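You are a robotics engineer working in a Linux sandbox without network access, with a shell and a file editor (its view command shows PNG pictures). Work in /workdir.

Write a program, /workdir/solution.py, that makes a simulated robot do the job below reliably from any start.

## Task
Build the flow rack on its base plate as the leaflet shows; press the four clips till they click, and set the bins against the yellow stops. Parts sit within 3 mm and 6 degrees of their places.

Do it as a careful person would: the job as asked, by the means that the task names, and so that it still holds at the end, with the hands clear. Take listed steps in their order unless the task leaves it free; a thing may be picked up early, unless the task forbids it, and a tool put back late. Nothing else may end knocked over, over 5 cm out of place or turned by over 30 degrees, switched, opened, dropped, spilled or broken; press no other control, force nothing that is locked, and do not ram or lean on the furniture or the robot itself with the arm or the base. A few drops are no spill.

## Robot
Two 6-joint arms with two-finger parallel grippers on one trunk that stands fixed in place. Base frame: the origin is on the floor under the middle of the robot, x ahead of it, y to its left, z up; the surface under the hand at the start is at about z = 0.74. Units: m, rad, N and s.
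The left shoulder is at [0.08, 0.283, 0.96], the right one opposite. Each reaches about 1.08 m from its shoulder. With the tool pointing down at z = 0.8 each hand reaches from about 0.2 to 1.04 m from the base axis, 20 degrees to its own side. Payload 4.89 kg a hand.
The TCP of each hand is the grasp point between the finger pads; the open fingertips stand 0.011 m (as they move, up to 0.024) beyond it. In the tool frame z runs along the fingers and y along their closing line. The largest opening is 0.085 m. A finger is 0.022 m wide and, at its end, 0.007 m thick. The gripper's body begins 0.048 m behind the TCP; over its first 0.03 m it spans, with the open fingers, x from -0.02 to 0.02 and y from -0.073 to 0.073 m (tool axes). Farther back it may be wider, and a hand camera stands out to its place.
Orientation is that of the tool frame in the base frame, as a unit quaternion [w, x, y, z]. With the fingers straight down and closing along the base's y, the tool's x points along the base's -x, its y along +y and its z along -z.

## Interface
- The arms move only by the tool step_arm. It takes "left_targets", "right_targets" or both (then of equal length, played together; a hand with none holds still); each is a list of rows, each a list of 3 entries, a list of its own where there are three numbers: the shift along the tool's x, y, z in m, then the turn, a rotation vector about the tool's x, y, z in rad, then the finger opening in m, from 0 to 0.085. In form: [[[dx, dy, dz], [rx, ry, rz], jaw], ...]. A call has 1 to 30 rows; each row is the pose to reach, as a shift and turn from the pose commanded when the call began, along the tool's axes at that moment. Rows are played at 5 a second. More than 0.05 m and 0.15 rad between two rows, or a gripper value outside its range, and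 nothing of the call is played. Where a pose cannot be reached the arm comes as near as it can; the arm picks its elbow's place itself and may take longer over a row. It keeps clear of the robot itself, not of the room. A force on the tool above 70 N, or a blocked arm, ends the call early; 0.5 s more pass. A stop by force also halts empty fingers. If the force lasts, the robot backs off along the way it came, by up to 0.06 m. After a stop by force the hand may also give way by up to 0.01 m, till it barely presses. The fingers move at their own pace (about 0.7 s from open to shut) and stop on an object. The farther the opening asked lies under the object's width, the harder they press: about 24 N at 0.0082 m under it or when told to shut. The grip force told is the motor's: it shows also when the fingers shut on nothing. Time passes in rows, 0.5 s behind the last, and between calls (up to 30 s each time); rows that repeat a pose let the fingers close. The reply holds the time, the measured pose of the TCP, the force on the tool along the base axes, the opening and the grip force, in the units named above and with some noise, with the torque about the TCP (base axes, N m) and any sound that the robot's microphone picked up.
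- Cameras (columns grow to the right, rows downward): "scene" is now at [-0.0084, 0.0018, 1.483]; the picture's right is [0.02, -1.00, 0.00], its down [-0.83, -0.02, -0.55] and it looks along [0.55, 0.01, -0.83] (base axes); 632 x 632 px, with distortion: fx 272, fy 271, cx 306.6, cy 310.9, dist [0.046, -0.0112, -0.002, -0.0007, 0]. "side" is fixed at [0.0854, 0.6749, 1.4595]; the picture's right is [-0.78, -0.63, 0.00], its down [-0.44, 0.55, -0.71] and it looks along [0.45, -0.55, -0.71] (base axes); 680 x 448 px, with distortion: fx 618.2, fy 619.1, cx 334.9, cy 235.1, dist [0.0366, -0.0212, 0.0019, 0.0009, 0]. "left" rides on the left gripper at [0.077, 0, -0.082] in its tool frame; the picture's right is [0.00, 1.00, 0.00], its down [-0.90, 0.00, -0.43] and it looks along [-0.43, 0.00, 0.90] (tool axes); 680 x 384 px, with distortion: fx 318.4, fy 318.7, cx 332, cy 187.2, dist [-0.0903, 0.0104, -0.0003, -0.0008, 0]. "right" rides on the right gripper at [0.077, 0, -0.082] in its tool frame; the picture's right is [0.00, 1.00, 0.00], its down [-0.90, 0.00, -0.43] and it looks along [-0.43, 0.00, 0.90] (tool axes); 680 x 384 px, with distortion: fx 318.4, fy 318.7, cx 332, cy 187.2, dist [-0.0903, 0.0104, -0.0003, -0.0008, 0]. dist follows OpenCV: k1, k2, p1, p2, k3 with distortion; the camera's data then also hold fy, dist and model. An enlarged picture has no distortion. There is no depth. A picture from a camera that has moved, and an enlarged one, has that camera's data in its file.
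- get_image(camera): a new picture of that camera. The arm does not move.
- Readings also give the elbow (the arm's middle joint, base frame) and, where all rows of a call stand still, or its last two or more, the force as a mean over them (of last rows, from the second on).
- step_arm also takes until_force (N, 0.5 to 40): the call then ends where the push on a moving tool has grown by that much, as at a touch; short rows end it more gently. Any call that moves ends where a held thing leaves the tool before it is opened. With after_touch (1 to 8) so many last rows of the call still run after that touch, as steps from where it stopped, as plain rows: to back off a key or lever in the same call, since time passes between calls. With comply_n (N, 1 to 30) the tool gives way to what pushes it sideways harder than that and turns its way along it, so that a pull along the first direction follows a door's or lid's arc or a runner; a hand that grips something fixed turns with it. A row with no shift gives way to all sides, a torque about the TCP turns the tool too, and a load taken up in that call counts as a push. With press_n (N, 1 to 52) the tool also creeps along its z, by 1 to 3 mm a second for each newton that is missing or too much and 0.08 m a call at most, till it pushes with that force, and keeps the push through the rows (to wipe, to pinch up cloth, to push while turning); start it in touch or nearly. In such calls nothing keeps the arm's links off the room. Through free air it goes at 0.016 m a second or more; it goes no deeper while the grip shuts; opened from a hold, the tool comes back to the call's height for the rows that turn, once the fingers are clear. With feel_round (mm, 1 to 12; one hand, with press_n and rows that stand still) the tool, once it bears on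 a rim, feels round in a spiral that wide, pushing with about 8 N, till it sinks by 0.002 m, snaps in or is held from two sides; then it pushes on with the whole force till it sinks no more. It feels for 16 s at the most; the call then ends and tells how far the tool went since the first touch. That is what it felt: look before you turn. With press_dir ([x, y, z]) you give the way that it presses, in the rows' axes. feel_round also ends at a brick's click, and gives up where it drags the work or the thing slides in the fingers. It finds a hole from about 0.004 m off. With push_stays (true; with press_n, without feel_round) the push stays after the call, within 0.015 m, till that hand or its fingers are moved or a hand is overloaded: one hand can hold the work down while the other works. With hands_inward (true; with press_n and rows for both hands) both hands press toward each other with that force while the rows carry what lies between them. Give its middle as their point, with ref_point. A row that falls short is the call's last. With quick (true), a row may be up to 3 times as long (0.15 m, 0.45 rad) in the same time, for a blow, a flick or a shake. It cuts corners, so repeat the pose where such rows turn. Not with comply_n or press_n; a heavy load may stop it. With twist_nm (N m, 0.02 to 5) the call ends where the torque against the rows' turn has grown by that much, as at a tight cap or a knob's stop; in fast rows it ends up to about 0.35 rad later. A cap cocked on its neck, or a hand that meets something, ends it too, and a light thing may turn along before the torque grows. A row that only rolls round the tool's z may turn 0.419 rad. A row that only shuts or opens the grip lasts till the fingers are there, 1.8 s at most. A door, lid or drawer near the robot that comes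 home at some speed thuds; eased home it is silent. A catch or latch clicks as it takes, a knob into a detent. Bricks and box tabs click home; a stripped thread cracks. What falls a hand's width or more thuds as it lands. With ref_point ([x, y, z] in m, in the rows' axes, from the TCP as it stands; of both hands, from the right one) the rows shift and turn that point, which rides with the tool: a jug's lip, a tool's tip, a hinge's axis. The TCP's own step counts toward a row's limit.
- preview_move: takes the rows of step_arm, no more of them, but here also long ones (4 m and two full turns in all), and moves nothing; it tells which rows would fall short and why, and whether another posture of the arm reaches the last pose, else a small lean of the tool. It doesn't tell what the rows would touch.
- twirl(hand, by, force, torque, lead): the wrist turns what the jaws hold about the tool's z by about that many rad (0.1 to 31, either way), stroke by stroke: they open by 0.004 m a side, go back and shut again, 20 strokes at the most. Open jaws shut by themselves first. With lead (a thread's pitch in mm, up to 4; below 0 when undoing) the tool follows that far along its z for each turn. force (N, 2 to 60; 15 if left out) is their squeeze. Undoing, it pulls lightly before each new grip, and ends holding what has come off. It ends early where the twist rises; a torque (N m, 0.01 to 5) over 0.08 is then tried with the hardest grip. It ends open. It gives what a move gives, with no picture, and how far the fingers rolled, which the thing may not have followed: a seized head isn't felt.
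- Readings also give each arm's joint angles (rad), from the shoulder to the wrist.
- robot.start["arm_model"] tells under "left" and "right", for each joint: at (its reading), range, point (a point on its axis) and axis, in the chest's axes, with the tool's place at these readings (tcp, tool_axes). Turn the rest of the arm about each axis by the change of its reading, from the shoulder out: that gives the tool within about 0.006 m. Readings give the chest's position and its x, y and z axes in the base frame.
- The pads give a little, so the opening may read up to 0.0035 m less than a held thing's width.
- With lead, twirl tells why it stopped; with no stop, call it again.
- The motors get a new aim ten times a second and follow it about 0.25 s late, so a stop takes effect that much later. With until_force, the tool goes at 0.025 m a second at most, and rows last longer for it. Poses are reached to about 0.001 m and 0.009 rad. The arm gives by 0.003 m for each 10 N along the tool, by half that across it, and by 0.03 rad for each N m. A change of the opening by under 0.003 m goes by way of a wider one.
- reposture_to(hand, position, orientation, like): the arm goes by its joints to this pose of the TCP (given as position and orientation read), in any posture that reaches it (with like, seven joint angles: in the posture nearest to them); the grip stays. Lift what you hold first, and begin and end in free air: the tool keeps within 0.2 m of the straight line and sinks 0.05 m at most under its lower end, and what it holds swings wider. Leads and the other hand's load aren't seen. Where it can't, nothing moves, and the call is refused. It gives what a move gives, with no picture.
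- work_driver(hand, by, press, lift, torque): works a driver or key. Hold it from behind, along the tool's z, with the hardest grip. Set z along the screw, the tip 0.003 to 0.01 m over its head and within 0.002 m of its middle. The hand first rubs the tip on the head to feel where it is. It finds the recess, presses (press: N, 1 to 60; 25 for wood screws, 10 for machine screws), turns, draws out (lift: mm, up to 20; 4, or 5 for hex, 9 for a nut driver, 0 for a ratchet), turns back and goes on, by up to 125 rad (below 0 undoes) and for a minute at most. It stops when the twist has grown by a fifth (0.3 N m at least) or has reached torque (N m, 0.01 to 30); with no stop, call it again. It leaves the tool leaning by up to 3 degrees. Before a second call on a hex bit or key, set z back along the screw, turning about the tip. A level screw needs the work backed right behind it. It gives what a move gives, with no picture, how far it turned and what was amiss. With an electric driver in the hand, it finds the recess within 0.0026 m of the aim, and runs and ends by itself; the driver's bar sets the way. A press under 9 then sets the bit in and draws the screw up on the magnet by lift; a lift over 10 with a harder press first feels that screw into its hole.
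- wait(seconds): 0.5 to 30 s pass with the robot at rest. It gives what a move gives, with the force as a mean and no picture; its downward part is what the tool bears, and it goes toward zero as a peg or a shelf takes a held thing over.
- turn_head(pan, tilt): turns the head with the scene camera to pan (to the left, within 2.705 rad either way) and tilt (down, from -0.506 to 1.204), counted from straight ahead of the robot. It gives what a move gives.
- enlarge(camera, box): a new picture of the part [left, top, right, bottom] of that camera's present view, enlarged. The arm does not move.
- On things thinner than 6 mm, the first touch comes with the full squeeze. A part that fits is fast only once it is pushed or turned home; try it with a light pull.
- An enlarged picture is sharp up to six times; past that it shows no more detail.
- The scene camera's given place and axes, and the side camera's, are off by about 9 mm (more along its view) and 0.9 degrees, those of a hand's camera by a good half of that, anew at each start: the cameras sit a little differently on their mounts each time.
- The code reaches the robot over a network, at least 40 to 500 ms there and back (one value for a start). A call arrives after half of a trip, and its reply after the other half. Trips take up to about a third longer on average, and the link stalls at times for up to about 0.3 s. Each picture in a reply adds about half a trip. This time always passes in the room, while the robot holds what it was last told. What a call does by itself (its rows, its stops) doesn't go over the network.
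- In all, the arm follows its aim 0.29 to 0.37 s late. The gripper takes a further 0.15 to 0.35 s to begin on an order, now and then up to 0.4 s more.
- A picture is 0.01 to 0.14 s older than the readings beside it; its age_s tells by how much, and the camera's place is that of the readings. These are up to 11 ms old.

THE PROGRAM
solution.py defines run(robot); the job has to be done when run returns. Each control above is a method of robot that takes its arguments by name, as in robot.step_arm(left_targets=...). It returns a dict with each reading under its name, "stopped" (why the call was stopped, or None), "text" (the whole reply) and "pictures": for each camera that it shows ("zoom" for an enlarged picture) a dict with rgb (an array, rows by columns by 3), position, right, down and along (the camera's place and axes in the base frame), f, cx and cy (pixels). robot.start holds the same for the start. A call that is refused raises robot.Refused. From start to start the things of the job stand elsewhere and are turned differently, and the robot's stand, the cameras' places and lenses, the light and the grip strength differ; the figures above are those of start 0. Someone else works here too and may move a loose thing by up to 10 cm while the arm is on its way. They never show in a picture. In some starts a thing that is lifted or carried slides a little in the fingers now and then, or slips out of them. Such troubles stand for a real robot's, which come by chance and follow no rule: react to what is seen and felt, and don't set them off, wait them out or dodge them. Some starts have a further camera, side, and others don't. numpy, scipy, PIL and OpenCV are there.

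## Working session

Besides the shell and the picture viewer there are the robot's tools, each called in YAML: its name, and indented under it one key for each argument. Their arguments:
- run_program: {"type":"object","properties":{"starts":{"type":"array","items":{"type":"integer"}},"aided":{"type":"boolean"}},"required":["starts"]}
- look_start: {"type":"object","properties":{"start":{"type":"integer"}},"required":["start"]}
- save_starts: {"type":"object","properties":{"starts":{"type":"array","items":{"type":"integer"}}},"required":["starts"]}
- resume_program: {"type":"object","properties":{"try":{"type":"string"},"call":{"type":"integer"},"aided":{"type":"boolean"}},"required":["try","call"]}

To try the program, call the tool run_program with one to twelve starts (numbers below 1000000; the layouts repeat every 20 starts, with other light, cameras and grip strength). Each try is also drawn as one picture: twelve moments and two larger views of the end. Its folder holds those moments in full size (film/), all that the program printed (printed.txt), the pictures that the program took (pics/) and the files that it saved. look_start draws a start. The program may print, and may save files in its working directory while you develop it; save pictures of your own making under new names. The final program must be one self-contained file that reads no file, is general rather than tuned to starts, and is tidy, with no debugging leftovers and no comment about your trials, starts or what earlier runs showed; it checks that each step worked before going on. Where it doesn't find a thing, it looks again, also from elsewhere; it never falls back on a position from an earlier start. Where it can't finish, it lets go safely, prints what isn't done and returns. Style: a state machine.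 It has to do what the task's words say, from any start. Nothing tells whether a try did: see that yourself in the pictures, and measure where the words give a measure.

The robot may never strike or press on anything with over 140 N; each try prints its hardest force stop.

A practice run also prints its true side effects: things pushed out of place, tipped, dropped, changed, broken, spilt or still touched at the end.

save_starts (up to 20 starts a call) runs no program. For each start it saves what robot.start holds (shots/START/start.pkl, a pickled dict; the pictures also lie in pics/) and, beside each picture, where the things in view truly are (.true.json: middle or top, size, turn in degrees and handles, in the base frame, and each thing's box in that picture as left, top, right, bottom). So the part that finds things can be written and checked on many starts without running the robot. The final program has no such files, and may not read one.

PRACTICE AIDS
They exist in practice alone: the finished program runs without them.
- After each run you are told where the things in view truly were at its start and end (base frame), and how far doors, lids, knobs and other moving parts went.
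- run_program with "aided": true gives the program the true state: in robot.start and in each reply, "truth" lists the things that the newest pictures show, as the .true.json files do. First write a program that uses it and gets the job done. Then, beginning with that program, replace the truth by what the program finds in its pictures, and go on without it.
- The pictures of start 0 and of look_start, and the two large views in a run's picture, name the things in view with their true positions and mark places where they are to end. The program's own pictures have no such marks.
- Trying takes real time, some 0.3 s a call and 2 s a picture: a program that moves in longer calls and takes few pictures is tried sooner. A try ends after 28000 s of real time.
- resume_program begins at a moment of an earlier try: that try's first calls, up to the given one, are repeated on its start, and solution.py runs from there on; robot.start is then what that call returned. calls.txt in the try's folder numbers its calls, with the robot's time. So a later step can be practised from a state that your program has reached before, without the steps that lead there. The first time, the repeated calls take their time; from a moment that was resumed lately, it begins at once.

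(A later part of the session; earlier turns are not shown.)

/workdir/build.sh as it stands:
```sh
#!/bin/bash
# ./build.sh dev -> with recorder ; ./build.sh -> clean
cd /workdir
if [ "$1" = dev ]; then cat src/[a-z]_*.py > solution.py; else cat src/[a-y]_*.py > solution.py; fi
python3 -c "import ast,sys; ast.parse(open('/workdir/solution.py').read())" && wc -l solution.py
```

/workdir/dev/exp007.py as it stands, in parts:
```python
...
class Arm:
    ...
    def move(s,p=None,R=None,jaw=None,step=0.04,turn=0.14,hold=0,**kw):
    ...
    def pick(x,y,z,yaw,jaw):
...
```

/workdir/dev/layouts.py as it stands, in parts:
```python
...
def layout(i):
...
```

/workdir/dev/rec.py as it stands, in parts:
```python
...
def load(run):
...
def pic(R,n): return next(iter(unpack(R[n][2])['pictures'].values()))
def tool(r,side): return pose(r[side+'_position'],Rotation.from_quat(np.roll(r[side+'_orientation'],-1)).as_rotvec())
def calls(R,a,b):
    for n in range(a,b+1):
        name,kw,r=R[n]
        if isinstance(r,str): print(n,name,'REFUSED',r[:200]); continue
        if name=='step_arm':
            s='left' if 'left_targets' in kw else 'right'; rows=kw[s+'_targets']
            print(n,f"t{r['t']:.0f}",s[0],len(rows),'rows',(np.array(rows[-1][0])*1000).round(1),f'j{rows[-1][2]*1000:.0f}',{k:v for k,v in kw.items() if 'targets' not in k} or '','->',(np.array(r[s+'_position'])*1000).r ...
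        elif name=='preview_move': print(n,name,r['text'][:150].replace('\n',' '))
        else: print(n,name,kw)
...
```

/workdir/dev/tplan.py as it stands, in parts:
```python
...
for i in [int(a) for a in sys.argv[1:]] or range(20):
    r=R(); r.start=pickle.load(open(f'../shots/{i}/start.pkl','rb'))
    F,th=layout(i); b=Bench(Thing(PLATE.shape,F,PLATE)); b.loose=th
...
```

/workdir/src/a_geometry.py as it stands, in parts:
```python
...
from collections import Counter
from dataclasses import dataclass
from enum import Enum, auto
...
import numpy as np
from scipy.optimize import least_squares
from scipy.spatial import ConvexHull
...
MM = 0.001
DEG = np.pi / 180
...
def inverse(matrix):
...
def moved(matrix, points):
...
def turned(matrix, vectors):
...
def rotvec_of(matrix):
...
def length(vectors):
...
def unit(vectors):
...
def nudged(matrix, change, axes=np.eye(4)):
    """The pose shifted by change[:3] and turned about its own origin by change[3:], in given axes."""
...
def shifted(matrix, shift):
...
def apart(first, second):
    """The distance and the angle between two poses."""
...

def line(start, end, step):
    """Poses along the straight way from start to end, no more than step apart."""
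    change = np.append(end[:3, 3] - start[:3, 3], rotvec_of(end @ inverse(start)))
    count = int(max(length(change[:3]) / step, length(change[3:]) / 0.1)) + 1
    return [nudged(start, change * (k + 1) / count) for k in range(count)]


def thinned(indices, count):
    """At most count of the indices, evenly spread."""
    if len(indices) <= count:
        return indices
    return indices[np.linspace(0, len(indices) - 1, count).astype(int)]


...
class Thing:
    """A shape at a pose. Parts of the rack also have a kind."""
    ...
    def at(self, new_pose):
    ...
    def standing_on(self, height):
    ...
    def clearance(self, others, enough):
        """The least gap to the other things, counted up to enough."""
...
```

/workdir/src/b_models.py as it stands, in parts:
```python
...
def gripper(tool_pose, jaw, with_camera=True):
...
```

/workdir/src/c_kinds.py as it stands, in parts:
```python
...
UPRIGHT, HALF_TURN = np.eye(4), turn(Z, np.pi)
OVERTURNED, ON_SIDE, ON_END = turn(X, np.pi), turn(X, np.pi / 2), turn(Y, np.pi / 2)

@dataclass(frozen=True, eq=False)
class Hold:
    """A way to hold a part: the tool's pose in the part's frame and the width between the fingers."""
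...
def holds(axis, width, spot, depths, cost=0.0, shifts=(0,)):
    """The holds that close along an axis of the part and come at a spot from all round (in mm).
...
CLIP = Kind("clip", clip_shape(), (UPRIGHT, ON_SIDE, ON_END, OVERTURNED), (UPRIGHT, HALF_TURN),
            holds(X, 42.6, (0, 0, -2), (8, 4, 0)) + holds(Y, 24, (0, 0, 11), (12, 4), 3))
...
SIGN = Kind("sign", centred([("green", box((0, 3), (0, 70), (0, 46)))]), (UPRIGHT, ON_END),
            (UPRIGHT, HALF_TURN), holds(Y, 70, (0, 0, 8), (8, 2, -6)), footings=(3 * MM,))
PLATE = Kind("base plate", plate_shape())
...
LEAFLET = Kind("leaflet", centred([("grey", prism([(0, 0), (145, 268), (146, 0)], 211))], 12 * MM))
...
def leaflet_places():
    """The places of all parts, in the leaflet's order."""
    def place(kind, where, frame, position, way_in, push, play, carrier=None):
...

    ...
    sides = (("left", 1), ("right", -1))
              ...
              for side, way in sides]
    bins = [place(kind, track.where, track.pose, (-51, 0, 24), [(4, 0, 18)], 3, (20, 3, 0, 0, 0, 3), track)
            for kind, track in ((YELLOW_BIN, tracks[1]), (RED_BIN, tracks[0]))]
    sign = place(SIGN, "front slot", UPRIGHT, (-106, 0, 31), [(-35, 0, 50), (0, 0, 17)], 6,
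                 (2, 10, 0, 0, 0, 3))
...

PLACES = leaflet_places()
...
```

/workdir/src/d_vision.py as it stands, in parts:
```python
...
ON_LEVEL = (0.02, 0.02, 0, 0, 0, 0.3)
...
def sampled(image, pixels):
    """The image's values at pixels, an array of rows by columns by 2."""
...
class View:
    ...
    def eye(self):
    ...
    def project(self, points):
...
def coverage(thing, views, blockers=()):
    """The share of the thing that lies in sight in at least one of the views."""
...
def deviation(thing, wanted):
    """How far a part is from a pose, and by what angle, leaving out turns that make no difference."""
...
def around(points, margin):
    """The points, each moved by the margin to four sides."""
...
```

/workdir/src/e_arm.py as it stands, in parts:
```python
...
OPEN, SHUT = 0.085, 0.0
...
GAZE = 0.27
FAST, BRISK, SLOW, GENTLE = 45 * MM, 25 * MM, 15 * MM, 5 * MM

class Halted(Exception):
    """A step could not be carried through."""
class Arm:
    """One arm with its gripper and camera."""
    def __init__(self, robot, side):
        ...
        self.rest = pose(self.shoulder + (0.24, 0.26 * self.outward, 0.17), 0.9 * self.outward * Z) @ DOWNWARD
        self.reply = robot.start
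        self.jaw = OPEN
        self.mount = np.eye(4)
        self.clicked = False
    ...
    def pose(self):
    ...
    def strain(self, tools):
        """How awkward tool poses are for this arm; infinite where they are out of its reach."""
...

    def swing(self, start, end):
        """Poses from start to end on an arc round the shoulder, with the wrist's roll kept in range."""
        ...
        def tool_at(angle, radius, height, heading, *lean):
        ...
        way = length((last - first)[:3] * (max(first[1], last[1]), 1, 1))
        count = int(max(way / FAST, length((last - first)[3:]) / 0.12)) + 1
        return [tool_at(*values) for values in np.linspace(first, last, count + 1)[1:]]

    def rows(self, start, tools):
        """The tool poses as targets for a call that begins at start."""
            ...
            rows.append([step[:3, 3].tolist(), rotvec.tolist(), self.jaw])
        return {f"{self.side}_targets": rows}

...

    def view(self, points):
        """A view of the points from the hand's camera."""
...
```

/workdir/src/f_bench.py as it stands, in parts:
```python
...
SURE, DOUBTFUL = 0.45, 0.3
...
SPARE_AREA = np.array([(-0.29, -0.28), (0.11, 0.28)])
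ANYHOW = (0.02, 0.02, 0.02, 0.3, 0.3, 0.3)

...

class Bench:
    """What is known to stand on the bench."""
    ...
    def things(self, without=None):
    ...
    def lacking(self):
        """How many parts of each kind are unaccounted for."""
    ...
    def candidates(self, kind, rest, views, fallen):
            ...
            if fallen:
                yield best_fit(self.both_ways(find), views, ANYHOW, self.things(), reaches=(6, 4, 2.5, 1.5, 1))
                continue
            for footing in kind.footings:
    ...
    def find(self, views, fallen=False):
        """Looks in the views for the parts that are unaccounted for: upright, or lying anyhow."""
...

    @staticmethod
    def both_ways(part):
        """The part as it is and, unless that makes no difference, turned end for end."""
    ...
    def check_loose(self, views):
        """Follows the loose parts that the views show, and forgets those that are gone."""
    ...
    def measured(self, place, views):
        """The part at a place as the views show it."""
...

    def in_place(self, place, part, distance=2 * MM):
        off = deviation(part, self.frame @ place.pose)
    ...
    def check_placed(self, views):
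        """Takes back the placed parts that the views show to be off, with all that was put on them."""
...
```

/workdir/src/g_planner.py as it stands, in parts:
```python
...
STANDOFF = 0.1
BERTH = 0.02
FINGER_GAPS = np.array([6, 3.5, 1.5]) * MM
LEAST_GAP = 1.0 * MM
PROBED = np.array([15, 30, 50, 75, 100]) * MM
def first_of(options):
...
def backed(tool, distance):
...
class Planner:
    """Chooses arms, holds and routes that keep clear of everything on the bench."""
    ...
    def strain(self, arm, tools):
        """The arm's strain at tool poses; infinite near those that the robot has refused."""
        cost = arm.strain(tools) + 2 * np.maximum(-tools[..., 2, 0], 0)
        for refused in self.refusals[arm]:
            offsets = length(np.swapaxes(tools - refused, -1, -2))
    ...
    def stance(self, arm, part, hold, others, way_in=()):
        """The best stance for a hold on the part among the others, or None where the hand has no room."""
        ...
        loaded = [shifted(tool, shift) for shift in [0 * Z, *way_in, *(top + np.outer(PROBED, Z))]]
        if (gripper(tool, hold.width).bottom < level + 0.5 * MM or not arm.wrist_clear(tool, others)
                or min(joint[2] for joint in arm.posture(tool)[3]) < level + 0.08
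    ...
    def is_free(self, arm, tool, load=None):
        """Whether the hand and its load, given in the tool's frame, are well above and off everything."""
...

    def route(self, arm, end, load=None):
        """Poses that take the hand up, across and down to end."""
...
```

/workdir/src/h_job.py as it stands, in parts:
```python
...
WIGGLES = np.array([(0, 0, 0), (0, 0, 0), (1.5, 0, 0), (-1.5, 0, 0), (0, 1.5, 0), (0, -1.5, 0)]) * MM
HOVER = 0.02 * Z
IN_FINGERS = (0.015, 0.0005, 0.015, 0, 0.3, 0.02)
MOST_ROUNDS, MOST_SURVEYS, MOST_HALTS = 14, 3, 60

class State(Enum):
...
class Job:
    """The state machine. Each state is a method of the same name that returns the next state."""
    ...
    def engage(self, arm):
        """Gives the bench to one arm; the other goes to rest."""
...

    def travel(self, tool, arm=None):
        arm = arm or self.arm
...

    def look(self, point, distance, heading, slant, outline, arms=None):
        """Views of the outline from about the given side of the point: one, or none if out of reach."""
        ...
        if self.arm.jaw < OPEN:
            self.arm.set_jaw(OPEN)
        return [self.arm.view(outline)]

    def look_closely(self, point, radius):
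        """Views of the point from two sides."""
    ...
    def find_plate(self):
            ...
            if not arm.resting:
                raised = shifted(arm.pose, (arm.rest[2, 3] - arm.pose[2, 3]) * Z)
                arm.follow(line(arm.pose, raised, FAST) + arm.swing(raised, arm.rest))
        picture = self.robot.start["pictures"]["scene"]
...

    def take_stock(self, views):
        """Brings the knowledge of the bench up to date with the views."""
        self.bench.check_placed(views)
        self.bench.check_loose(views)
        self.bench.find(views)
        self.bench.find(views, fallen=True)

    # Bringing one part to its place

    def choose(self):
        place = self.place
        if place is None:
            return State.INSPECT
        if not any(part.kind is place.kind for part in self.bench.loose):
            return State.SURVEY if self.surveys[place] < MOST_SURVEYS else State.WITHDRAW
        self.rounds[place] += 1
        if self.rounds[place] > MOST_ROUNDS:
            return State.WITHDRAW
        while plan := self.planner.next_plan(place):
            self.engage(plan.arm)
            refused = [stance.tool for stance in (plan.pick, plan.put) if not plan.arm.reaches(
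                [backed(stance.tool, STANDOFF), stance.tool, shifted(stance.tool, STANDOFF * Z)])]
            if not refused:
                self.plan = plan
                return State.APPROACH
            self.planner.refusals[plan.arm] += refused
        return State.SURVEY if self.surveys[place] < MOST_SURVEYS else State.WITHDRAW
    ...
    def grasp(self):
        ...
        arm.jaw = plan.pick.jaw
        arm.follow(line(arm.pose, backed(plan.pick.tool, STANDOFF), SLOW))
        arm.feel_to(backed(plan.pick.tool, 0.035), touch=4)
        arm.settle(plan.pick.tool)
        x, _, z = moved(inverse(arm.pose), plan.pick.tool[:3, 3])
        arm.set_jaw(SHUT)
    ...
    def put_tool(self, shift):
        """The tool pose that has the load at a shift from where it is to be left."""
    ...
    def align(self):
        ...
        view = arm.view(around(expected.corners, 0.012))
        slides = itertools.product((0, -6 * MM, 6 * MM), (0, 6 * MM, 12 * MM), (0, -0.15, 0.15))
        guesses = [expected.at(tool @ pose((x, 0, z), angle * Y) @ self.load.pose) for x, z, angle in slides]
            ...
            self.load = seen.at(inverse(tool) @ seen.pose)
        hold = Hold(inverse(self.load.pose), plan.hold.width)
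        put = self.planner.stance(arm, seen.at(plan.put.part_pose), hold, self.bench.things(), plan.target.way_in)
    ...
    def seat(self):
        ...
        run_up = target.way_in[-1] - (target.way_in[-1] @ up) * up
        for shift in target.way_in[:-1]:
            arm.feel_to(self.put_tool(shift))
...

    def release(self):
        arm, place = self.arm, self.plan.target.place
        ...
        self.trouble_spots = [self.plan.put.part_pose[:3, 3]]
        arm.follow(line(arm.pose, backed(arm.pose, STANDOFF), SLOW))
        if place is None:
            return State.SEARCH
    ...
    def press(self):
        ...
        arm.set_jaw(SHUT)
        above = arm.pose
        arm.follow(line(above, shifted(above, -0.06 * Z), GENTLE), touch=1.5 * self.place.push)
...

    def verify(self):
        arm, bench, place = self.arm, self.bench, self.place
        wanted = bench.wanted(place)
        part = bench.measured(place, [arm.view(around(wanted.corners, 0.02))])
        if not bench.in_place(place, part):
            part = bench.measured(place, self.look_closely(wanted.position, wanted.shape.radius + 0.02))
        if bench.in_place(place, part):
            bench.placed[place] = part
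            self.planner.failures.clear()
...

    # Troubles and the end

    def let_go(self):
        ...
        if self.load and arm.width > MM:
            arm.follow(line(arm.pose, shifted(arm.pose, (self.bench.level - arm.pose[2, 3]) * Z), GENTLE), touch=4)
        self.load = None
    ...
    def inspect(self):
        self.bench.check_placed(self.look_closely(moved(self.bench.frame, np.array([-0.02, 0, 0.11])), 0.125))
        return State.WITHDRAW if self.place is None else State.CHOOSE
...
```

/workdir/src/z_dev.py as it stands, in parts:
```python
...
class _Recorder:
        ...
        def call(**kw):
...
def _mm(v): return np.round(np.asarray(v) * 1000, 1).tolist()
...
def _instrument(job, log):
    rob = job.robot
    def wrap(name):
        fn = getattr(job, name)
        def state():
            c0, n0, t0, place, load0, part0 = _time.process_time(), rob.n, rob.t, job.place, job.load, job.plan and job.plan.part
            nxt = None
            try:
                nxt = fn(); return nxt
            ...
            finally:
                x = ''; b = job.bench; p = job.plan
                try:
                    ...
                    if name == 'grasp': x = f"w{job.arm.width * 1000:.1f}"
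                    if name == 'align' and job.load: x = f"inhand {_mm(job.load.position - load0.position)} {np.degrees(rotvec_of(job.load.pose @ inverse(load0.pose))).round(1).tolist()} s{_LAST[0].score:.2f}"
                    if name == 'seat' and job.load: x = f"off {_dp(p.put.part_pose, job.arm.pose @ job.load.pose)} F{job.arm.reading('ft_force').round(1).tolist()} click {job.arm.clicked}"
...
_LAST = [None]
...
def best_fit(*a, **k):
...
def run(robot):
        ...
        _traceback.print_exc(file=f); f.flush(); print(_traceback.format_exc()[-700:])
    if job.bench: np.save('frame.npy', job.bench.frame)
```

```bash
cd /workdir; python3 - <<'EOF'
def sub(fn,*pairs):
    s=open(fn).read()
    for a,b in zip(pairs[::2],pairs[1::2]):
        if isinstance(a,tuple):
            i=s.index(a[0]); j=s.index(a[1],i) if a[1] else len(s); s=s[:i]+b+s[j:]
        else:
            assert s.count(a)==1,(a,s.count(a)); s=s.replace(a,b)
    open(fn,'w').write(s)
import inspect
open('dev/ed.py','w').write('''def sub(fn,*pairs):
    fn='/workdir/src/'+fn; s=open(fn).read()
    for a,b in zip(pairs[::2],pairs[1::2]):
        if isinstance(a,tuple):
            i=s.index(a[0]); j=s.index(a[1],i) if a[1] else len(s); s=s[:i]+b+s[j:]
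        else:
            assert s.count(a)==1,(a,s.count(a)); s=s.replace(a,b)
    open(fn,'w').write(s)
''')
sub('src/a_geometry.py',
('def line(','def thinned('),'''def change_between(start, end):
    return np.append(end[:3, 3] - start[:3, 3], rotvec_of(end @ inverse(start)))


def line(start, end, step):
    """Poses along the straight way from start to end, no more than step apart."""
    change = change_between(start, end)
    count = int(max(length(change[:3]) / step, length(change[3:]) / 0.14)) + 1
    return [nudged(start, change * (k + 1) / count) for k in range(count)]


''')
sub('src/e_arm.py',
'''        self.reply = robot.start
''','''        self.reply = robot.start
        self.aim = self.pose
''',
'FAST, BRISK, SLOW, GENTLE = 45 * MM, 25 * MM, 15 * MM, 5 * MM','FAST, BRISK, SLOW, GENTLE, CREEPING = np.array([45, 25, 15, 5, 2]) * MM',
'''        count = int(max(way / FAST, length((last - first)[3:]) / 0.12)) + 1
        return [tool_at(*values) for values in np.linspace(first, last, count + 1)[1:]]''',
'''        count = int(max(way / step, length((last - first)[3:]) / 0.12)) + 1
        return [tool_at(*values) for values in np.linspace(first, last, count + 1)]''',
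'def swing(self, start, end):','def swing(self, start, end, step=FAST):',
('    def rows(','    def view('),'''    def rows(self, tools):
        """The tool poses as the targets of a call."""
        rows, rotvec = [], np.zeros(3)
        for tool in tools:
            step = inverse(self.aim) @ tool
            short = rotvec_of(step)
            both_ways = np.array([short, short - 2 * np.pi * unit(short)])
            rotvec = both_ways[length(both_ways - rotvec).argmin()]
            rows.append([step[:3, 3].tolist(), rotvec.tolist(), self.jaw])
        return {f"{self.side}_targets": rows}

    def can_follow(self, tools):
        return "fall short" not in self.robot.preview_move(**self.rows(thinned(np.array(tools), 30)))["text"]

    def reaches(self, tools):
        """Whether the robot lets this arm swing to the first of the poses and go on through the rest."""
        return self.can_follow([*thinned(np.array(self.swing(self.aim, tools[0])), 12), *tools[1:]])

    def step(self, tools, **options):
        """One call that moves through the poses. Tells whether a touch that was asked for ended it."""
        self.reply = self.robot.step_arm(**self.rows(tools), **options)
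        self.clicked |= any(sound in str(self.reply.get("heard")) for sound in ("snap", "click"))
        reason = self.reply["stopped"] or ("out of reach" in self.reply["text"] and "the arm fell short")
        self.aim = self.pose if reason else tools[-1]
        if reason and "as much as was asked" not in reason:
            raise Halted(reason)
        return bool(reason)

    def follow(self, tools, touch=None):
        """Moves through the poses and comes to rest. Tells whether a push of touch (N) ended the move."""
        options = {"until_force": touch} if touch else {}
        tools = np.array([*tools, tools[-1], tools[-1]])
        if any(self.step(leg, **options) for leg in np.array_split(tools, (len(tools) + 29) // 30)):
            return True
        self.aim = nudged(self.aim, 0.25 * change_between(self.aim, self.pose))
        return False

    def move_to(self, tool, step=SLOW, touch=None):
        return self.follow(line(self.aim, tool, step), touch)

    def feel_through(self, *tools):
        """Moves through the poses in what should be free air, stopping at any touch."""
        way = [tool for start, end in zip((self.aim, *tools), tools) for tool in line(start, end, GENTLE)]
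        if self.follow(way, touch=5):
            raise Halted("the hand touched something on its way")

    def set_jaw(self, jaw):
        self.jaw = float(jaw)
        self.follow([self.aim])

''')
sub('src/g_planner.py',
'''        cost = arm.strain(tools) + 2 * np.maximum(-tools[..., 2, 0], 0)
''','''        cost = np.maximum(arm.strain(tools), arm.strain(shifted(tools, STANDOFF * Z)))
        cost += 2 * np.maximum(-tools[..., 2, 0], 0)
''',
('    def route(',None),'''    def route(self, arm, end, load, extra_height):
        """Poses that take the hand up, across and down to end, no higher than need be."""
        step = BRISK if load else FAST
        across = arm.swing(arm.aim, end, 0.9 * step)
        rises = np.arange(0, 0.4, 0.015)
        heights = np.array([tool[2, 3] + next((rise for rise in rises if self.is_free(
            arm, shifted(tool, rise * Z), load)), rises[-1]) for tool in across])
        heights = np.minimum(np.maximum.accumulate(heights), np.maximum.accumulate(heights[::-1])[::-1])
        heights = maximum_filter1d(heights, 3) + extra_height
        corners = [arm.aim, *(shifted(tool, (z - tool[2, 3]) * Z) for tool, z in zip(across, heights)), end]
        return [tool for first, last in zip(corners, corners[1:]) for tool in line(first, last, step)]
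''')
sub('src/a_geometry.py','from scipy.optimize','from scipy.ndimage import maximum_filter1d\nfrom scipy.optimize')
sub('src/c_kinds.py',
'(-51, 0, 24), [(4, 0, 18)], 3,','(-52, 0, 24), [(4, 0, 18)], 4,',
'[(-35, 0, 50), (0, 0, 17)], 6,','[(-20, 0, 35), (0, 0, 17)], 11,',
'(UPRIGHT, HALF_TURN), holds(Y, 70, (0, 0, 8), (8, 2, -6)), footings','(UPRIGHT, HALF_TURN), holds(Y, 70, (0, 0, 8), (8, 2, -6)) + nips(), footings',
'''@dataclass(frozen=True, eq=False)
class Kind:''','''def nips():
    """The holds that take the sign by its sides, with the fingertips' very edges, where it lies flat."""
    found = []
    for hold in holds(Y, 70, (0, 0, 0), (0,), cost=4):
        across, _, along = hold.pose[0, :3]
        if abs(along) > 0.6:
            shift = np.sign(along) * (1.3 - 11 * abs(across)) * MM * X
            found.append(Hold(shifted(hold.pose, shift), hold.width, hold.cost))
    return found


@dataclass(frozen=True, eq=False)
class Kind:''')
sub('src/g_planner.py','gripper(tool, hold.width).bottom < level + 0.5 * MM','gripper(tool, hold.width).bottom < level')
sub('src/f_bench.py',
('    def in_place(',None),'''    def in_place(self, place, part):
        return part.score > DOUBTFUL and np.less(deviation(part, self.frame @ place.pose), TOLERANCE).all()

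    def is_fast(self, place):
        """Whether a placed part is snapped on, or lies under a later one."""
        later = [self.wanted(other) for other in PLACES[PLACES.index(place) + 1:] if other in self.placed]
        return place.kind is CLIP or any(part.clearance([self.wanted(place)], 2 * MM) < MM for part in later)

    def seems_off(self, place, views):
        """Whether the views show that a placed part may have left its place."""
        part = self.placed[place]
        return (coverage(part, views, self.things(without=part)) > 0.5
                and not self.in_place(place, self.measured(place, views)))
''',
'ANYHOW = (','TOLERANCE = (2.5 * MM, 5 * DEG)\nANYHOW = (',
'''                yield best_fit(self.both_ways(find), views, ANYHOW, self.things(), reaches=(6, 4, 2.5, 1.5, 1))
''','''                found = best_fit(self.both_ways(find), views, ANYHOW, self.things(), reaches=(6, 4, 2.5, 1.5, 1))
                yield right_way_up(self.settled(found, views), views)
''',
'''    @staticmethod
    def both_ways(''','''    def settled(self, part, views):
        """The part laid square on the table or the plate, if it is seen to lie nearly so."""
        for rest, twin, footing in itertools.product(part.kind.rests, part.kind.twins, (0, 8 * MM)):
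            slope = np.cross(turned(part.pose @ twin @ rest.T, Z), Z)
            square = part.at(nudged(part.pose, np.append(0 * Z, slope))).standing_on(self.level + footing)
            if length(slope) < 3 * DEG and length(square.position - part.position) < 2.5 * MM:
                return best_fit([square], views, ON_LEVEL, self.things(), reaches=(1.5, 1))
        return part

    @staticmethod
    def both_ways(''',
'''class Bench:''','''def right_way_up(part, views):
    """The part; a sign is turned so that its top is the half that bears the white letters."""
    def whiteness(sign):
        letters = moved(sign.pose, np.array([(0, y, z) for y in range(-22, 23) for z in (4, 8, 12)]) * MM)
        return sum(sampled(view.rgb, view.project(letters)[None])[..., 0].mean() for view in views)

    if part.kind is not SIGN:
        return part
    return max(part, replace(part, pose=part.pose @ OVERTURNED), key=whiteness)


class Bench:''')
sub('src/a_geometry.py','import dataclass','import dataclass, replace')
sub('src/h_job.py',
('    def travel(','    def look('),'''    def way_to(self, tool, arm):
        """A route to the pose that the robot can follow, or None."""
        routes = (self.planner.route(arm, tool, self.load, extra) for extra in (0, 0.04, 0.1))
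        return first_of(route for route in routes if arm.can_follow(route))

    def travel(self, tool, arm=None):
        arm = arm or self.arm
        if not (route := self.way_to(tool, arm)):
            raise Halted("there is no route in reach")
        arm.follow(route)

    def go_to_best(self, options):
        """Goes to the cheapest of the options (cost, arm, tool pose) that is in reach, if any."""
        options = [(cost + arm.strain(tool) + arm.resting, arm, tool) for cost, arm, tool in options]
        for cost, arm, tool in sorted(options, key=lambda option: option[0]):
            if np.isfinite(cost) and self.planner.is_free(arm, tool):
                self.engage(arm)
                if route := self.way_to(tool, arm):
                    arm.follow(route)
                    return True
        return False

''',
'''                raised = shifted(arm.pose, (arm.rest[2, 3] - arm.pose[2, 3]) * Z)
                arm.follow(line(arm.pose, raised, FAST) +''','''                raised = shifted(arm.aim, (arm.rest[2, 3] - arm.aim[2, 3]) * Z)
                arm.follow(line(arm.aim, raised, FAST) +''',
('    def take_stock(','    # Bringing'),'''    def take_stock(self, views):
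        """Brings the knowledge of the bench up to date with the views."""
        bench = self.bench
        bench.check_loose(views)
        bench.find(views)
        bench.find(views, fallen=True)
        for place in PLACES[::-1]:
            if place in bench.placed and not bench.is_fast(place) and bench.seems_off(place, views):
                del bench.placed[place]
                self.check_place(place)

    def check_place(self, place, views=()):
        """Counts a place as filled if the views, or else closer ones, show its part there."""
        bench, wanted = self.bench, self.bench.wanted(place)
        part = bench.measured(place, views)
        if not bench.in_place(place, part):
            views = [*views, *self.look_closely(wanted.position, wanted.shape.radius + 0.02)]
            part = bench.measured(place, views)
        if bench.in_place(place, part):
            bench.placed[place] = part
            return
        print(f"{place}: not seen in its place")
        if part.score > SURE:
            bench.loose.append(part)

''',
('            refused = [','            if not refused'),'''            refused = [stance.tool for stance, way_in in ((plan.pick, [0 * Z]), (plan.put, plan.target.way_in))
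                       if not plan.arm.reaches(visit(stance.tool, way_in))]
''',
('        arm.follow(line(arm.pose, backed(plan.pick.tool, STANDOFF), SLOW))','        x, _, z ='),'''        arm.move_to(backed(plan.pick.tool, STANDOFF))
        arm.feel_through(plan.pick.tool)
''',
('        slides = ','        hold = Hold('),'''        guesses = [expected.at(tool @ pose((x, 0, z), angle * Y) @ self.load.pose) for x, z, angle in SLIDES]
        seen = best_fit(guesses, [view], IN_FINGERS, reaches=(3, 2, 1.2, 0.7), axes=tool)
        slide = change_between(self.load.pose, inverse(tool) @ seen.pose) * (1, 0, 1, 0, 1, 0)
        if seen.score > DOUBTFUL and (abs(slide[::2]) > LEAST_SLIDE).any():
            self.load = seen.at(nudged(self.load.pose, slide))
''',
'MOST_ROUNDS, MOST_SURVEYS, MOST_HALTS = 14, 3, 60','''SLIDES = list(itertools.product((0, -5 * MM, 5 * MM), (0, 6 * MM, 12 * MM, -6 * MM), (0, -0.12, 0.12)))
LEAST_SLIDE = (1.3 * MM, 2.2 * MM, 1.6 * DEG)
MOST_ROUNDS, MOST_SURVEYS, MOST_HALTS = 9, 3, 60''',
('        for shift in target.way_in[:-1]:','    def release('),'''        arm.feel_through(*(self.put_tool(shift + wiggle) for shift in target.way_in))
        near, beyond = (self.put_tool(run_up + wiggle + height * up) for height in (3 * MM, -18 * MM))
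        arm.follow(line(arm.aim, near, GENTLE) + line(near, beyond, CREEPING), touch=target.push)
        short = (arm.pose - self.put_tool(run_up))[:3, 3] @ up
        if target.place and short > 3 * MM and not arm.clicked:
            print(f"{self.place}: stopped {short / MM:.0f} mm above its place")
            arm.move_to(shifted(arm.aim, target.way_in[-1] - run_up - short * up))
            arm.move_to(self.put_tool(target.way_in[0] + HOVER))
            self.seatings += 1
            if self.seatings == len(WIGGLES):
                raise Halted("the part does not go in")
            return State.ALIGN
        if length(run_up) > MM:
            arm.move_to(self.put_tool((short + 0.5 * MM) * up), CREEPING, touch=3)
        return State.RELEASE

''',
'''        arm.follow(line(arm.pose, backed(arm.pose, STANDOFF), SLOW))
        if place is None''','''        arm.move_to(backed(arm.aim, STANDOFF))
        if place is None''',
('        above = arm.pose','        arm.set_jaw(OPEN)\n        if abs'),'''        above = arm.aim
        arm.move_to(shifted(above, -0.06 * Z), GENTLE, touch=1.5 * self.place.push)
        short = arm.pose[2, 3] - home[2]
        arm.move_to(shifted(above, 0.04 * Z))
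''',
('    def verify(','    # Troubles'),'''    def verify(self):
        bench, place = self.bench, self.place
        self.check_place(place, [self.arm.view(around(bench.wanted(place).corners, 0.02))])
        if place in bench.placed:
            self.planner.failures.clear()
        return State.SEARCH if place not in bench.placed and bench.lacking() else State.CHOOSE

''',
'arm.follow(line(arm.pose, shifted(arm.pose, (self.bench.level - arm.pose[2, 3]) * Z), GENTLE), touch=4)','arm.move_to(shifted(arm.aim, (self.bench.level - arm.aim[2, 3]) * Z), GENTLE, touch=4)',
'arm.follow(line(arm.pose, backed(arm.pose, STANDOFF), SLOW))','arm.move_to(backed(arm.aim, STANDOFF))',
'self.bench.check_placed(self.look_closely','self.take_stock(self.look_closely',
'HOVER = 0.02 * Z\n','')
sub('src/g_planner.py','BERTH = 0.02\n','HOVER = 0.02 * Z\nBERTH = 0.02\n','''@dataclass
class Target:''','''def visit(tool, way_in):
    """The poses that the hand passes as it comes down to a tool pose by the way in, and backs out."""
    shifts = [way_in[0] + 2 * HOVER, way_in[0] + HOVER, *way_in, 0 * Z]
    return [shifted(tool, shift) for shift in shifts] + [backed(tool, distance) for distance in PROBED]


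@dataclass
class Target:''')
sub('src/z_dev.py','''    def wrap(name):
''','''    th = lambda t: t and (t.kind.name, t.pose.copy(), t.score)
    states = []
    def snap():
        b, p = job.bench, job.plan
        return dict(n=rob.n, side=job.arm.side, tool=job.arm.pose, load=th(job.load), place=job.place and PLACES.index(job.place),
          loose=b and [th(t) for t in b.loose], placed=b and {PLACES.index(q): th(t) for q, t in b.placed.items()}, leaflet=b and th(b.leaflet),
          plan=p and dict(part=th(p.part), hold=p.hold.pose, width=p.hold.width, pick=p.pick.tool, put=p.put.tool, put_part=p.put.part_pose, to_place=bool(p.target.place)))
    job._states = states
    def wrap(name):
''','''            nxt = None
''','''            nxt = None; before = snap()
''','''                x = ''; b''','''                states.append((name, before, snap()))
                x = ''; b''',
"{_mm(job.load.position - load0.position)} {np.degrees(rotvec_of(job.load.pose @ inverse(load0.pose))).round(1).tolist()} s","{'SLID ' if job.load is not load0 else ''}{_mm((inverse(job.arm.pose) @ _LAST[0].pose - load0.pose)[:3, 3])} {np.degrees(rotvec_of(inverse(job.arm.pose) @ _LAST[0].pose @ inverse(load0.pose))).round(1).tolist()} s",
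"    if job.bench: np.save","    _pickle.dump(job._states, open('states.pkl', 'wb'))\n    if job.bench: np.save")
EOF
./build.sh dev; cd dev; export OMP_NUM_THREADS=1; python3 tplan.py 5 12 1 & cat > fake.py <<'EOF'
"""dry run of the state machine against a kinematic stand-in with blank pictures; vision is stubbed"""
from layouts import *
import lib,sys
i=int(sys.argv[1])
class Fake:
    class Refused(Exception): pass
    def __init__(s): s.start=pickle.load(open(f'../shots/{i}/start.pkl','rb')); s.r=dict(s.start); s.rows=0
    def step_arm(s,**kw):
        side='left' if 'left_targets' in kw else 'right'; rows=kw[side+'_targets']; assert 1<=len(rows)<=30; s.rows+=len(rows)
        T=pose(s.r[side+'_position'],Rotation.from_quat(np.roll(s.r[side+'_orientation'],-1)).as_rotvec()); P=[np.eye(4)]+[pose(r[0],r[1]) for r in rows]
        for a,b in zip(P,P[1:]): assert np.less(apart(a,b),(0.05,0.15)).all(),apart(a,b)
        T=T@P[-1]; s.r=dict(s.r); s.r[side+'_position']=T[:3,3]; s.r[side+'_orientation']=np.roll(Rotation.from_matrix(T[:3,:3]).as_quat(),1)
        s.r[side+'_grip_width']=rows[-1][2] or job.plan.hold.width; s.r['stopped']=None; s.r['text']=''; s.r['heard']='snap'; return s.r
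    def preview_move(s,**kw): assert len(list(kw.values())[0])<=30; return {'text':''}
r=Fake(); job=Job(r); F,th=layout(i); b=job.bench=Bench(Thing(PLATE.shape,F,PLATE)); b.loose=th
b.leaflet=Thing(LEAFLET.shape,F@pose((.26,0,.134)),LEAFLET); job.planner=Planner(b,job.arms); job.surveys[None]=1
Arm.view=lambda s,p:None; lib.best_fit=lambda g,*a,**k:replace(g[0],score=.9); lib.coverage=lambda *a:0
for p in PLACES[10:13]: b.placed[p]=b.wanted(p).at(shifted(b.wanted(p).pose,-Z))
st=State.CHOOSE;t0=time.time()
while st is not State.END: st=getattr(job,st.name.lower())()
print(len(b.placed),r.rows/5,time.time()-t0)
EOF
python3 fake.py 1; wait
```

```text
1898 solution.py
19 421.6 5.740175008773804
5 17 rrlrlrlr[saddle h0 15/15 g6/6]rr[rail h2 15/0 g4/6]lrr[track h0 0/11 g6/2]rrl[sign h0 30/30 g6/6]
12 7 rrllrrlrrr[rail h1 0/0 g6/6]rrr[track h0 0/11 g6/2]rrl[sign h0 30/30 g6/6]
1 3 lr[cream post h0 30/30 g6/6]rrll[saddle h0 15/15 g6/6]rrlr[rail h0 15/15 g6/6]llr[track h1 0/11 g6/2]rll[sign h0 30/30 g6/6]
```

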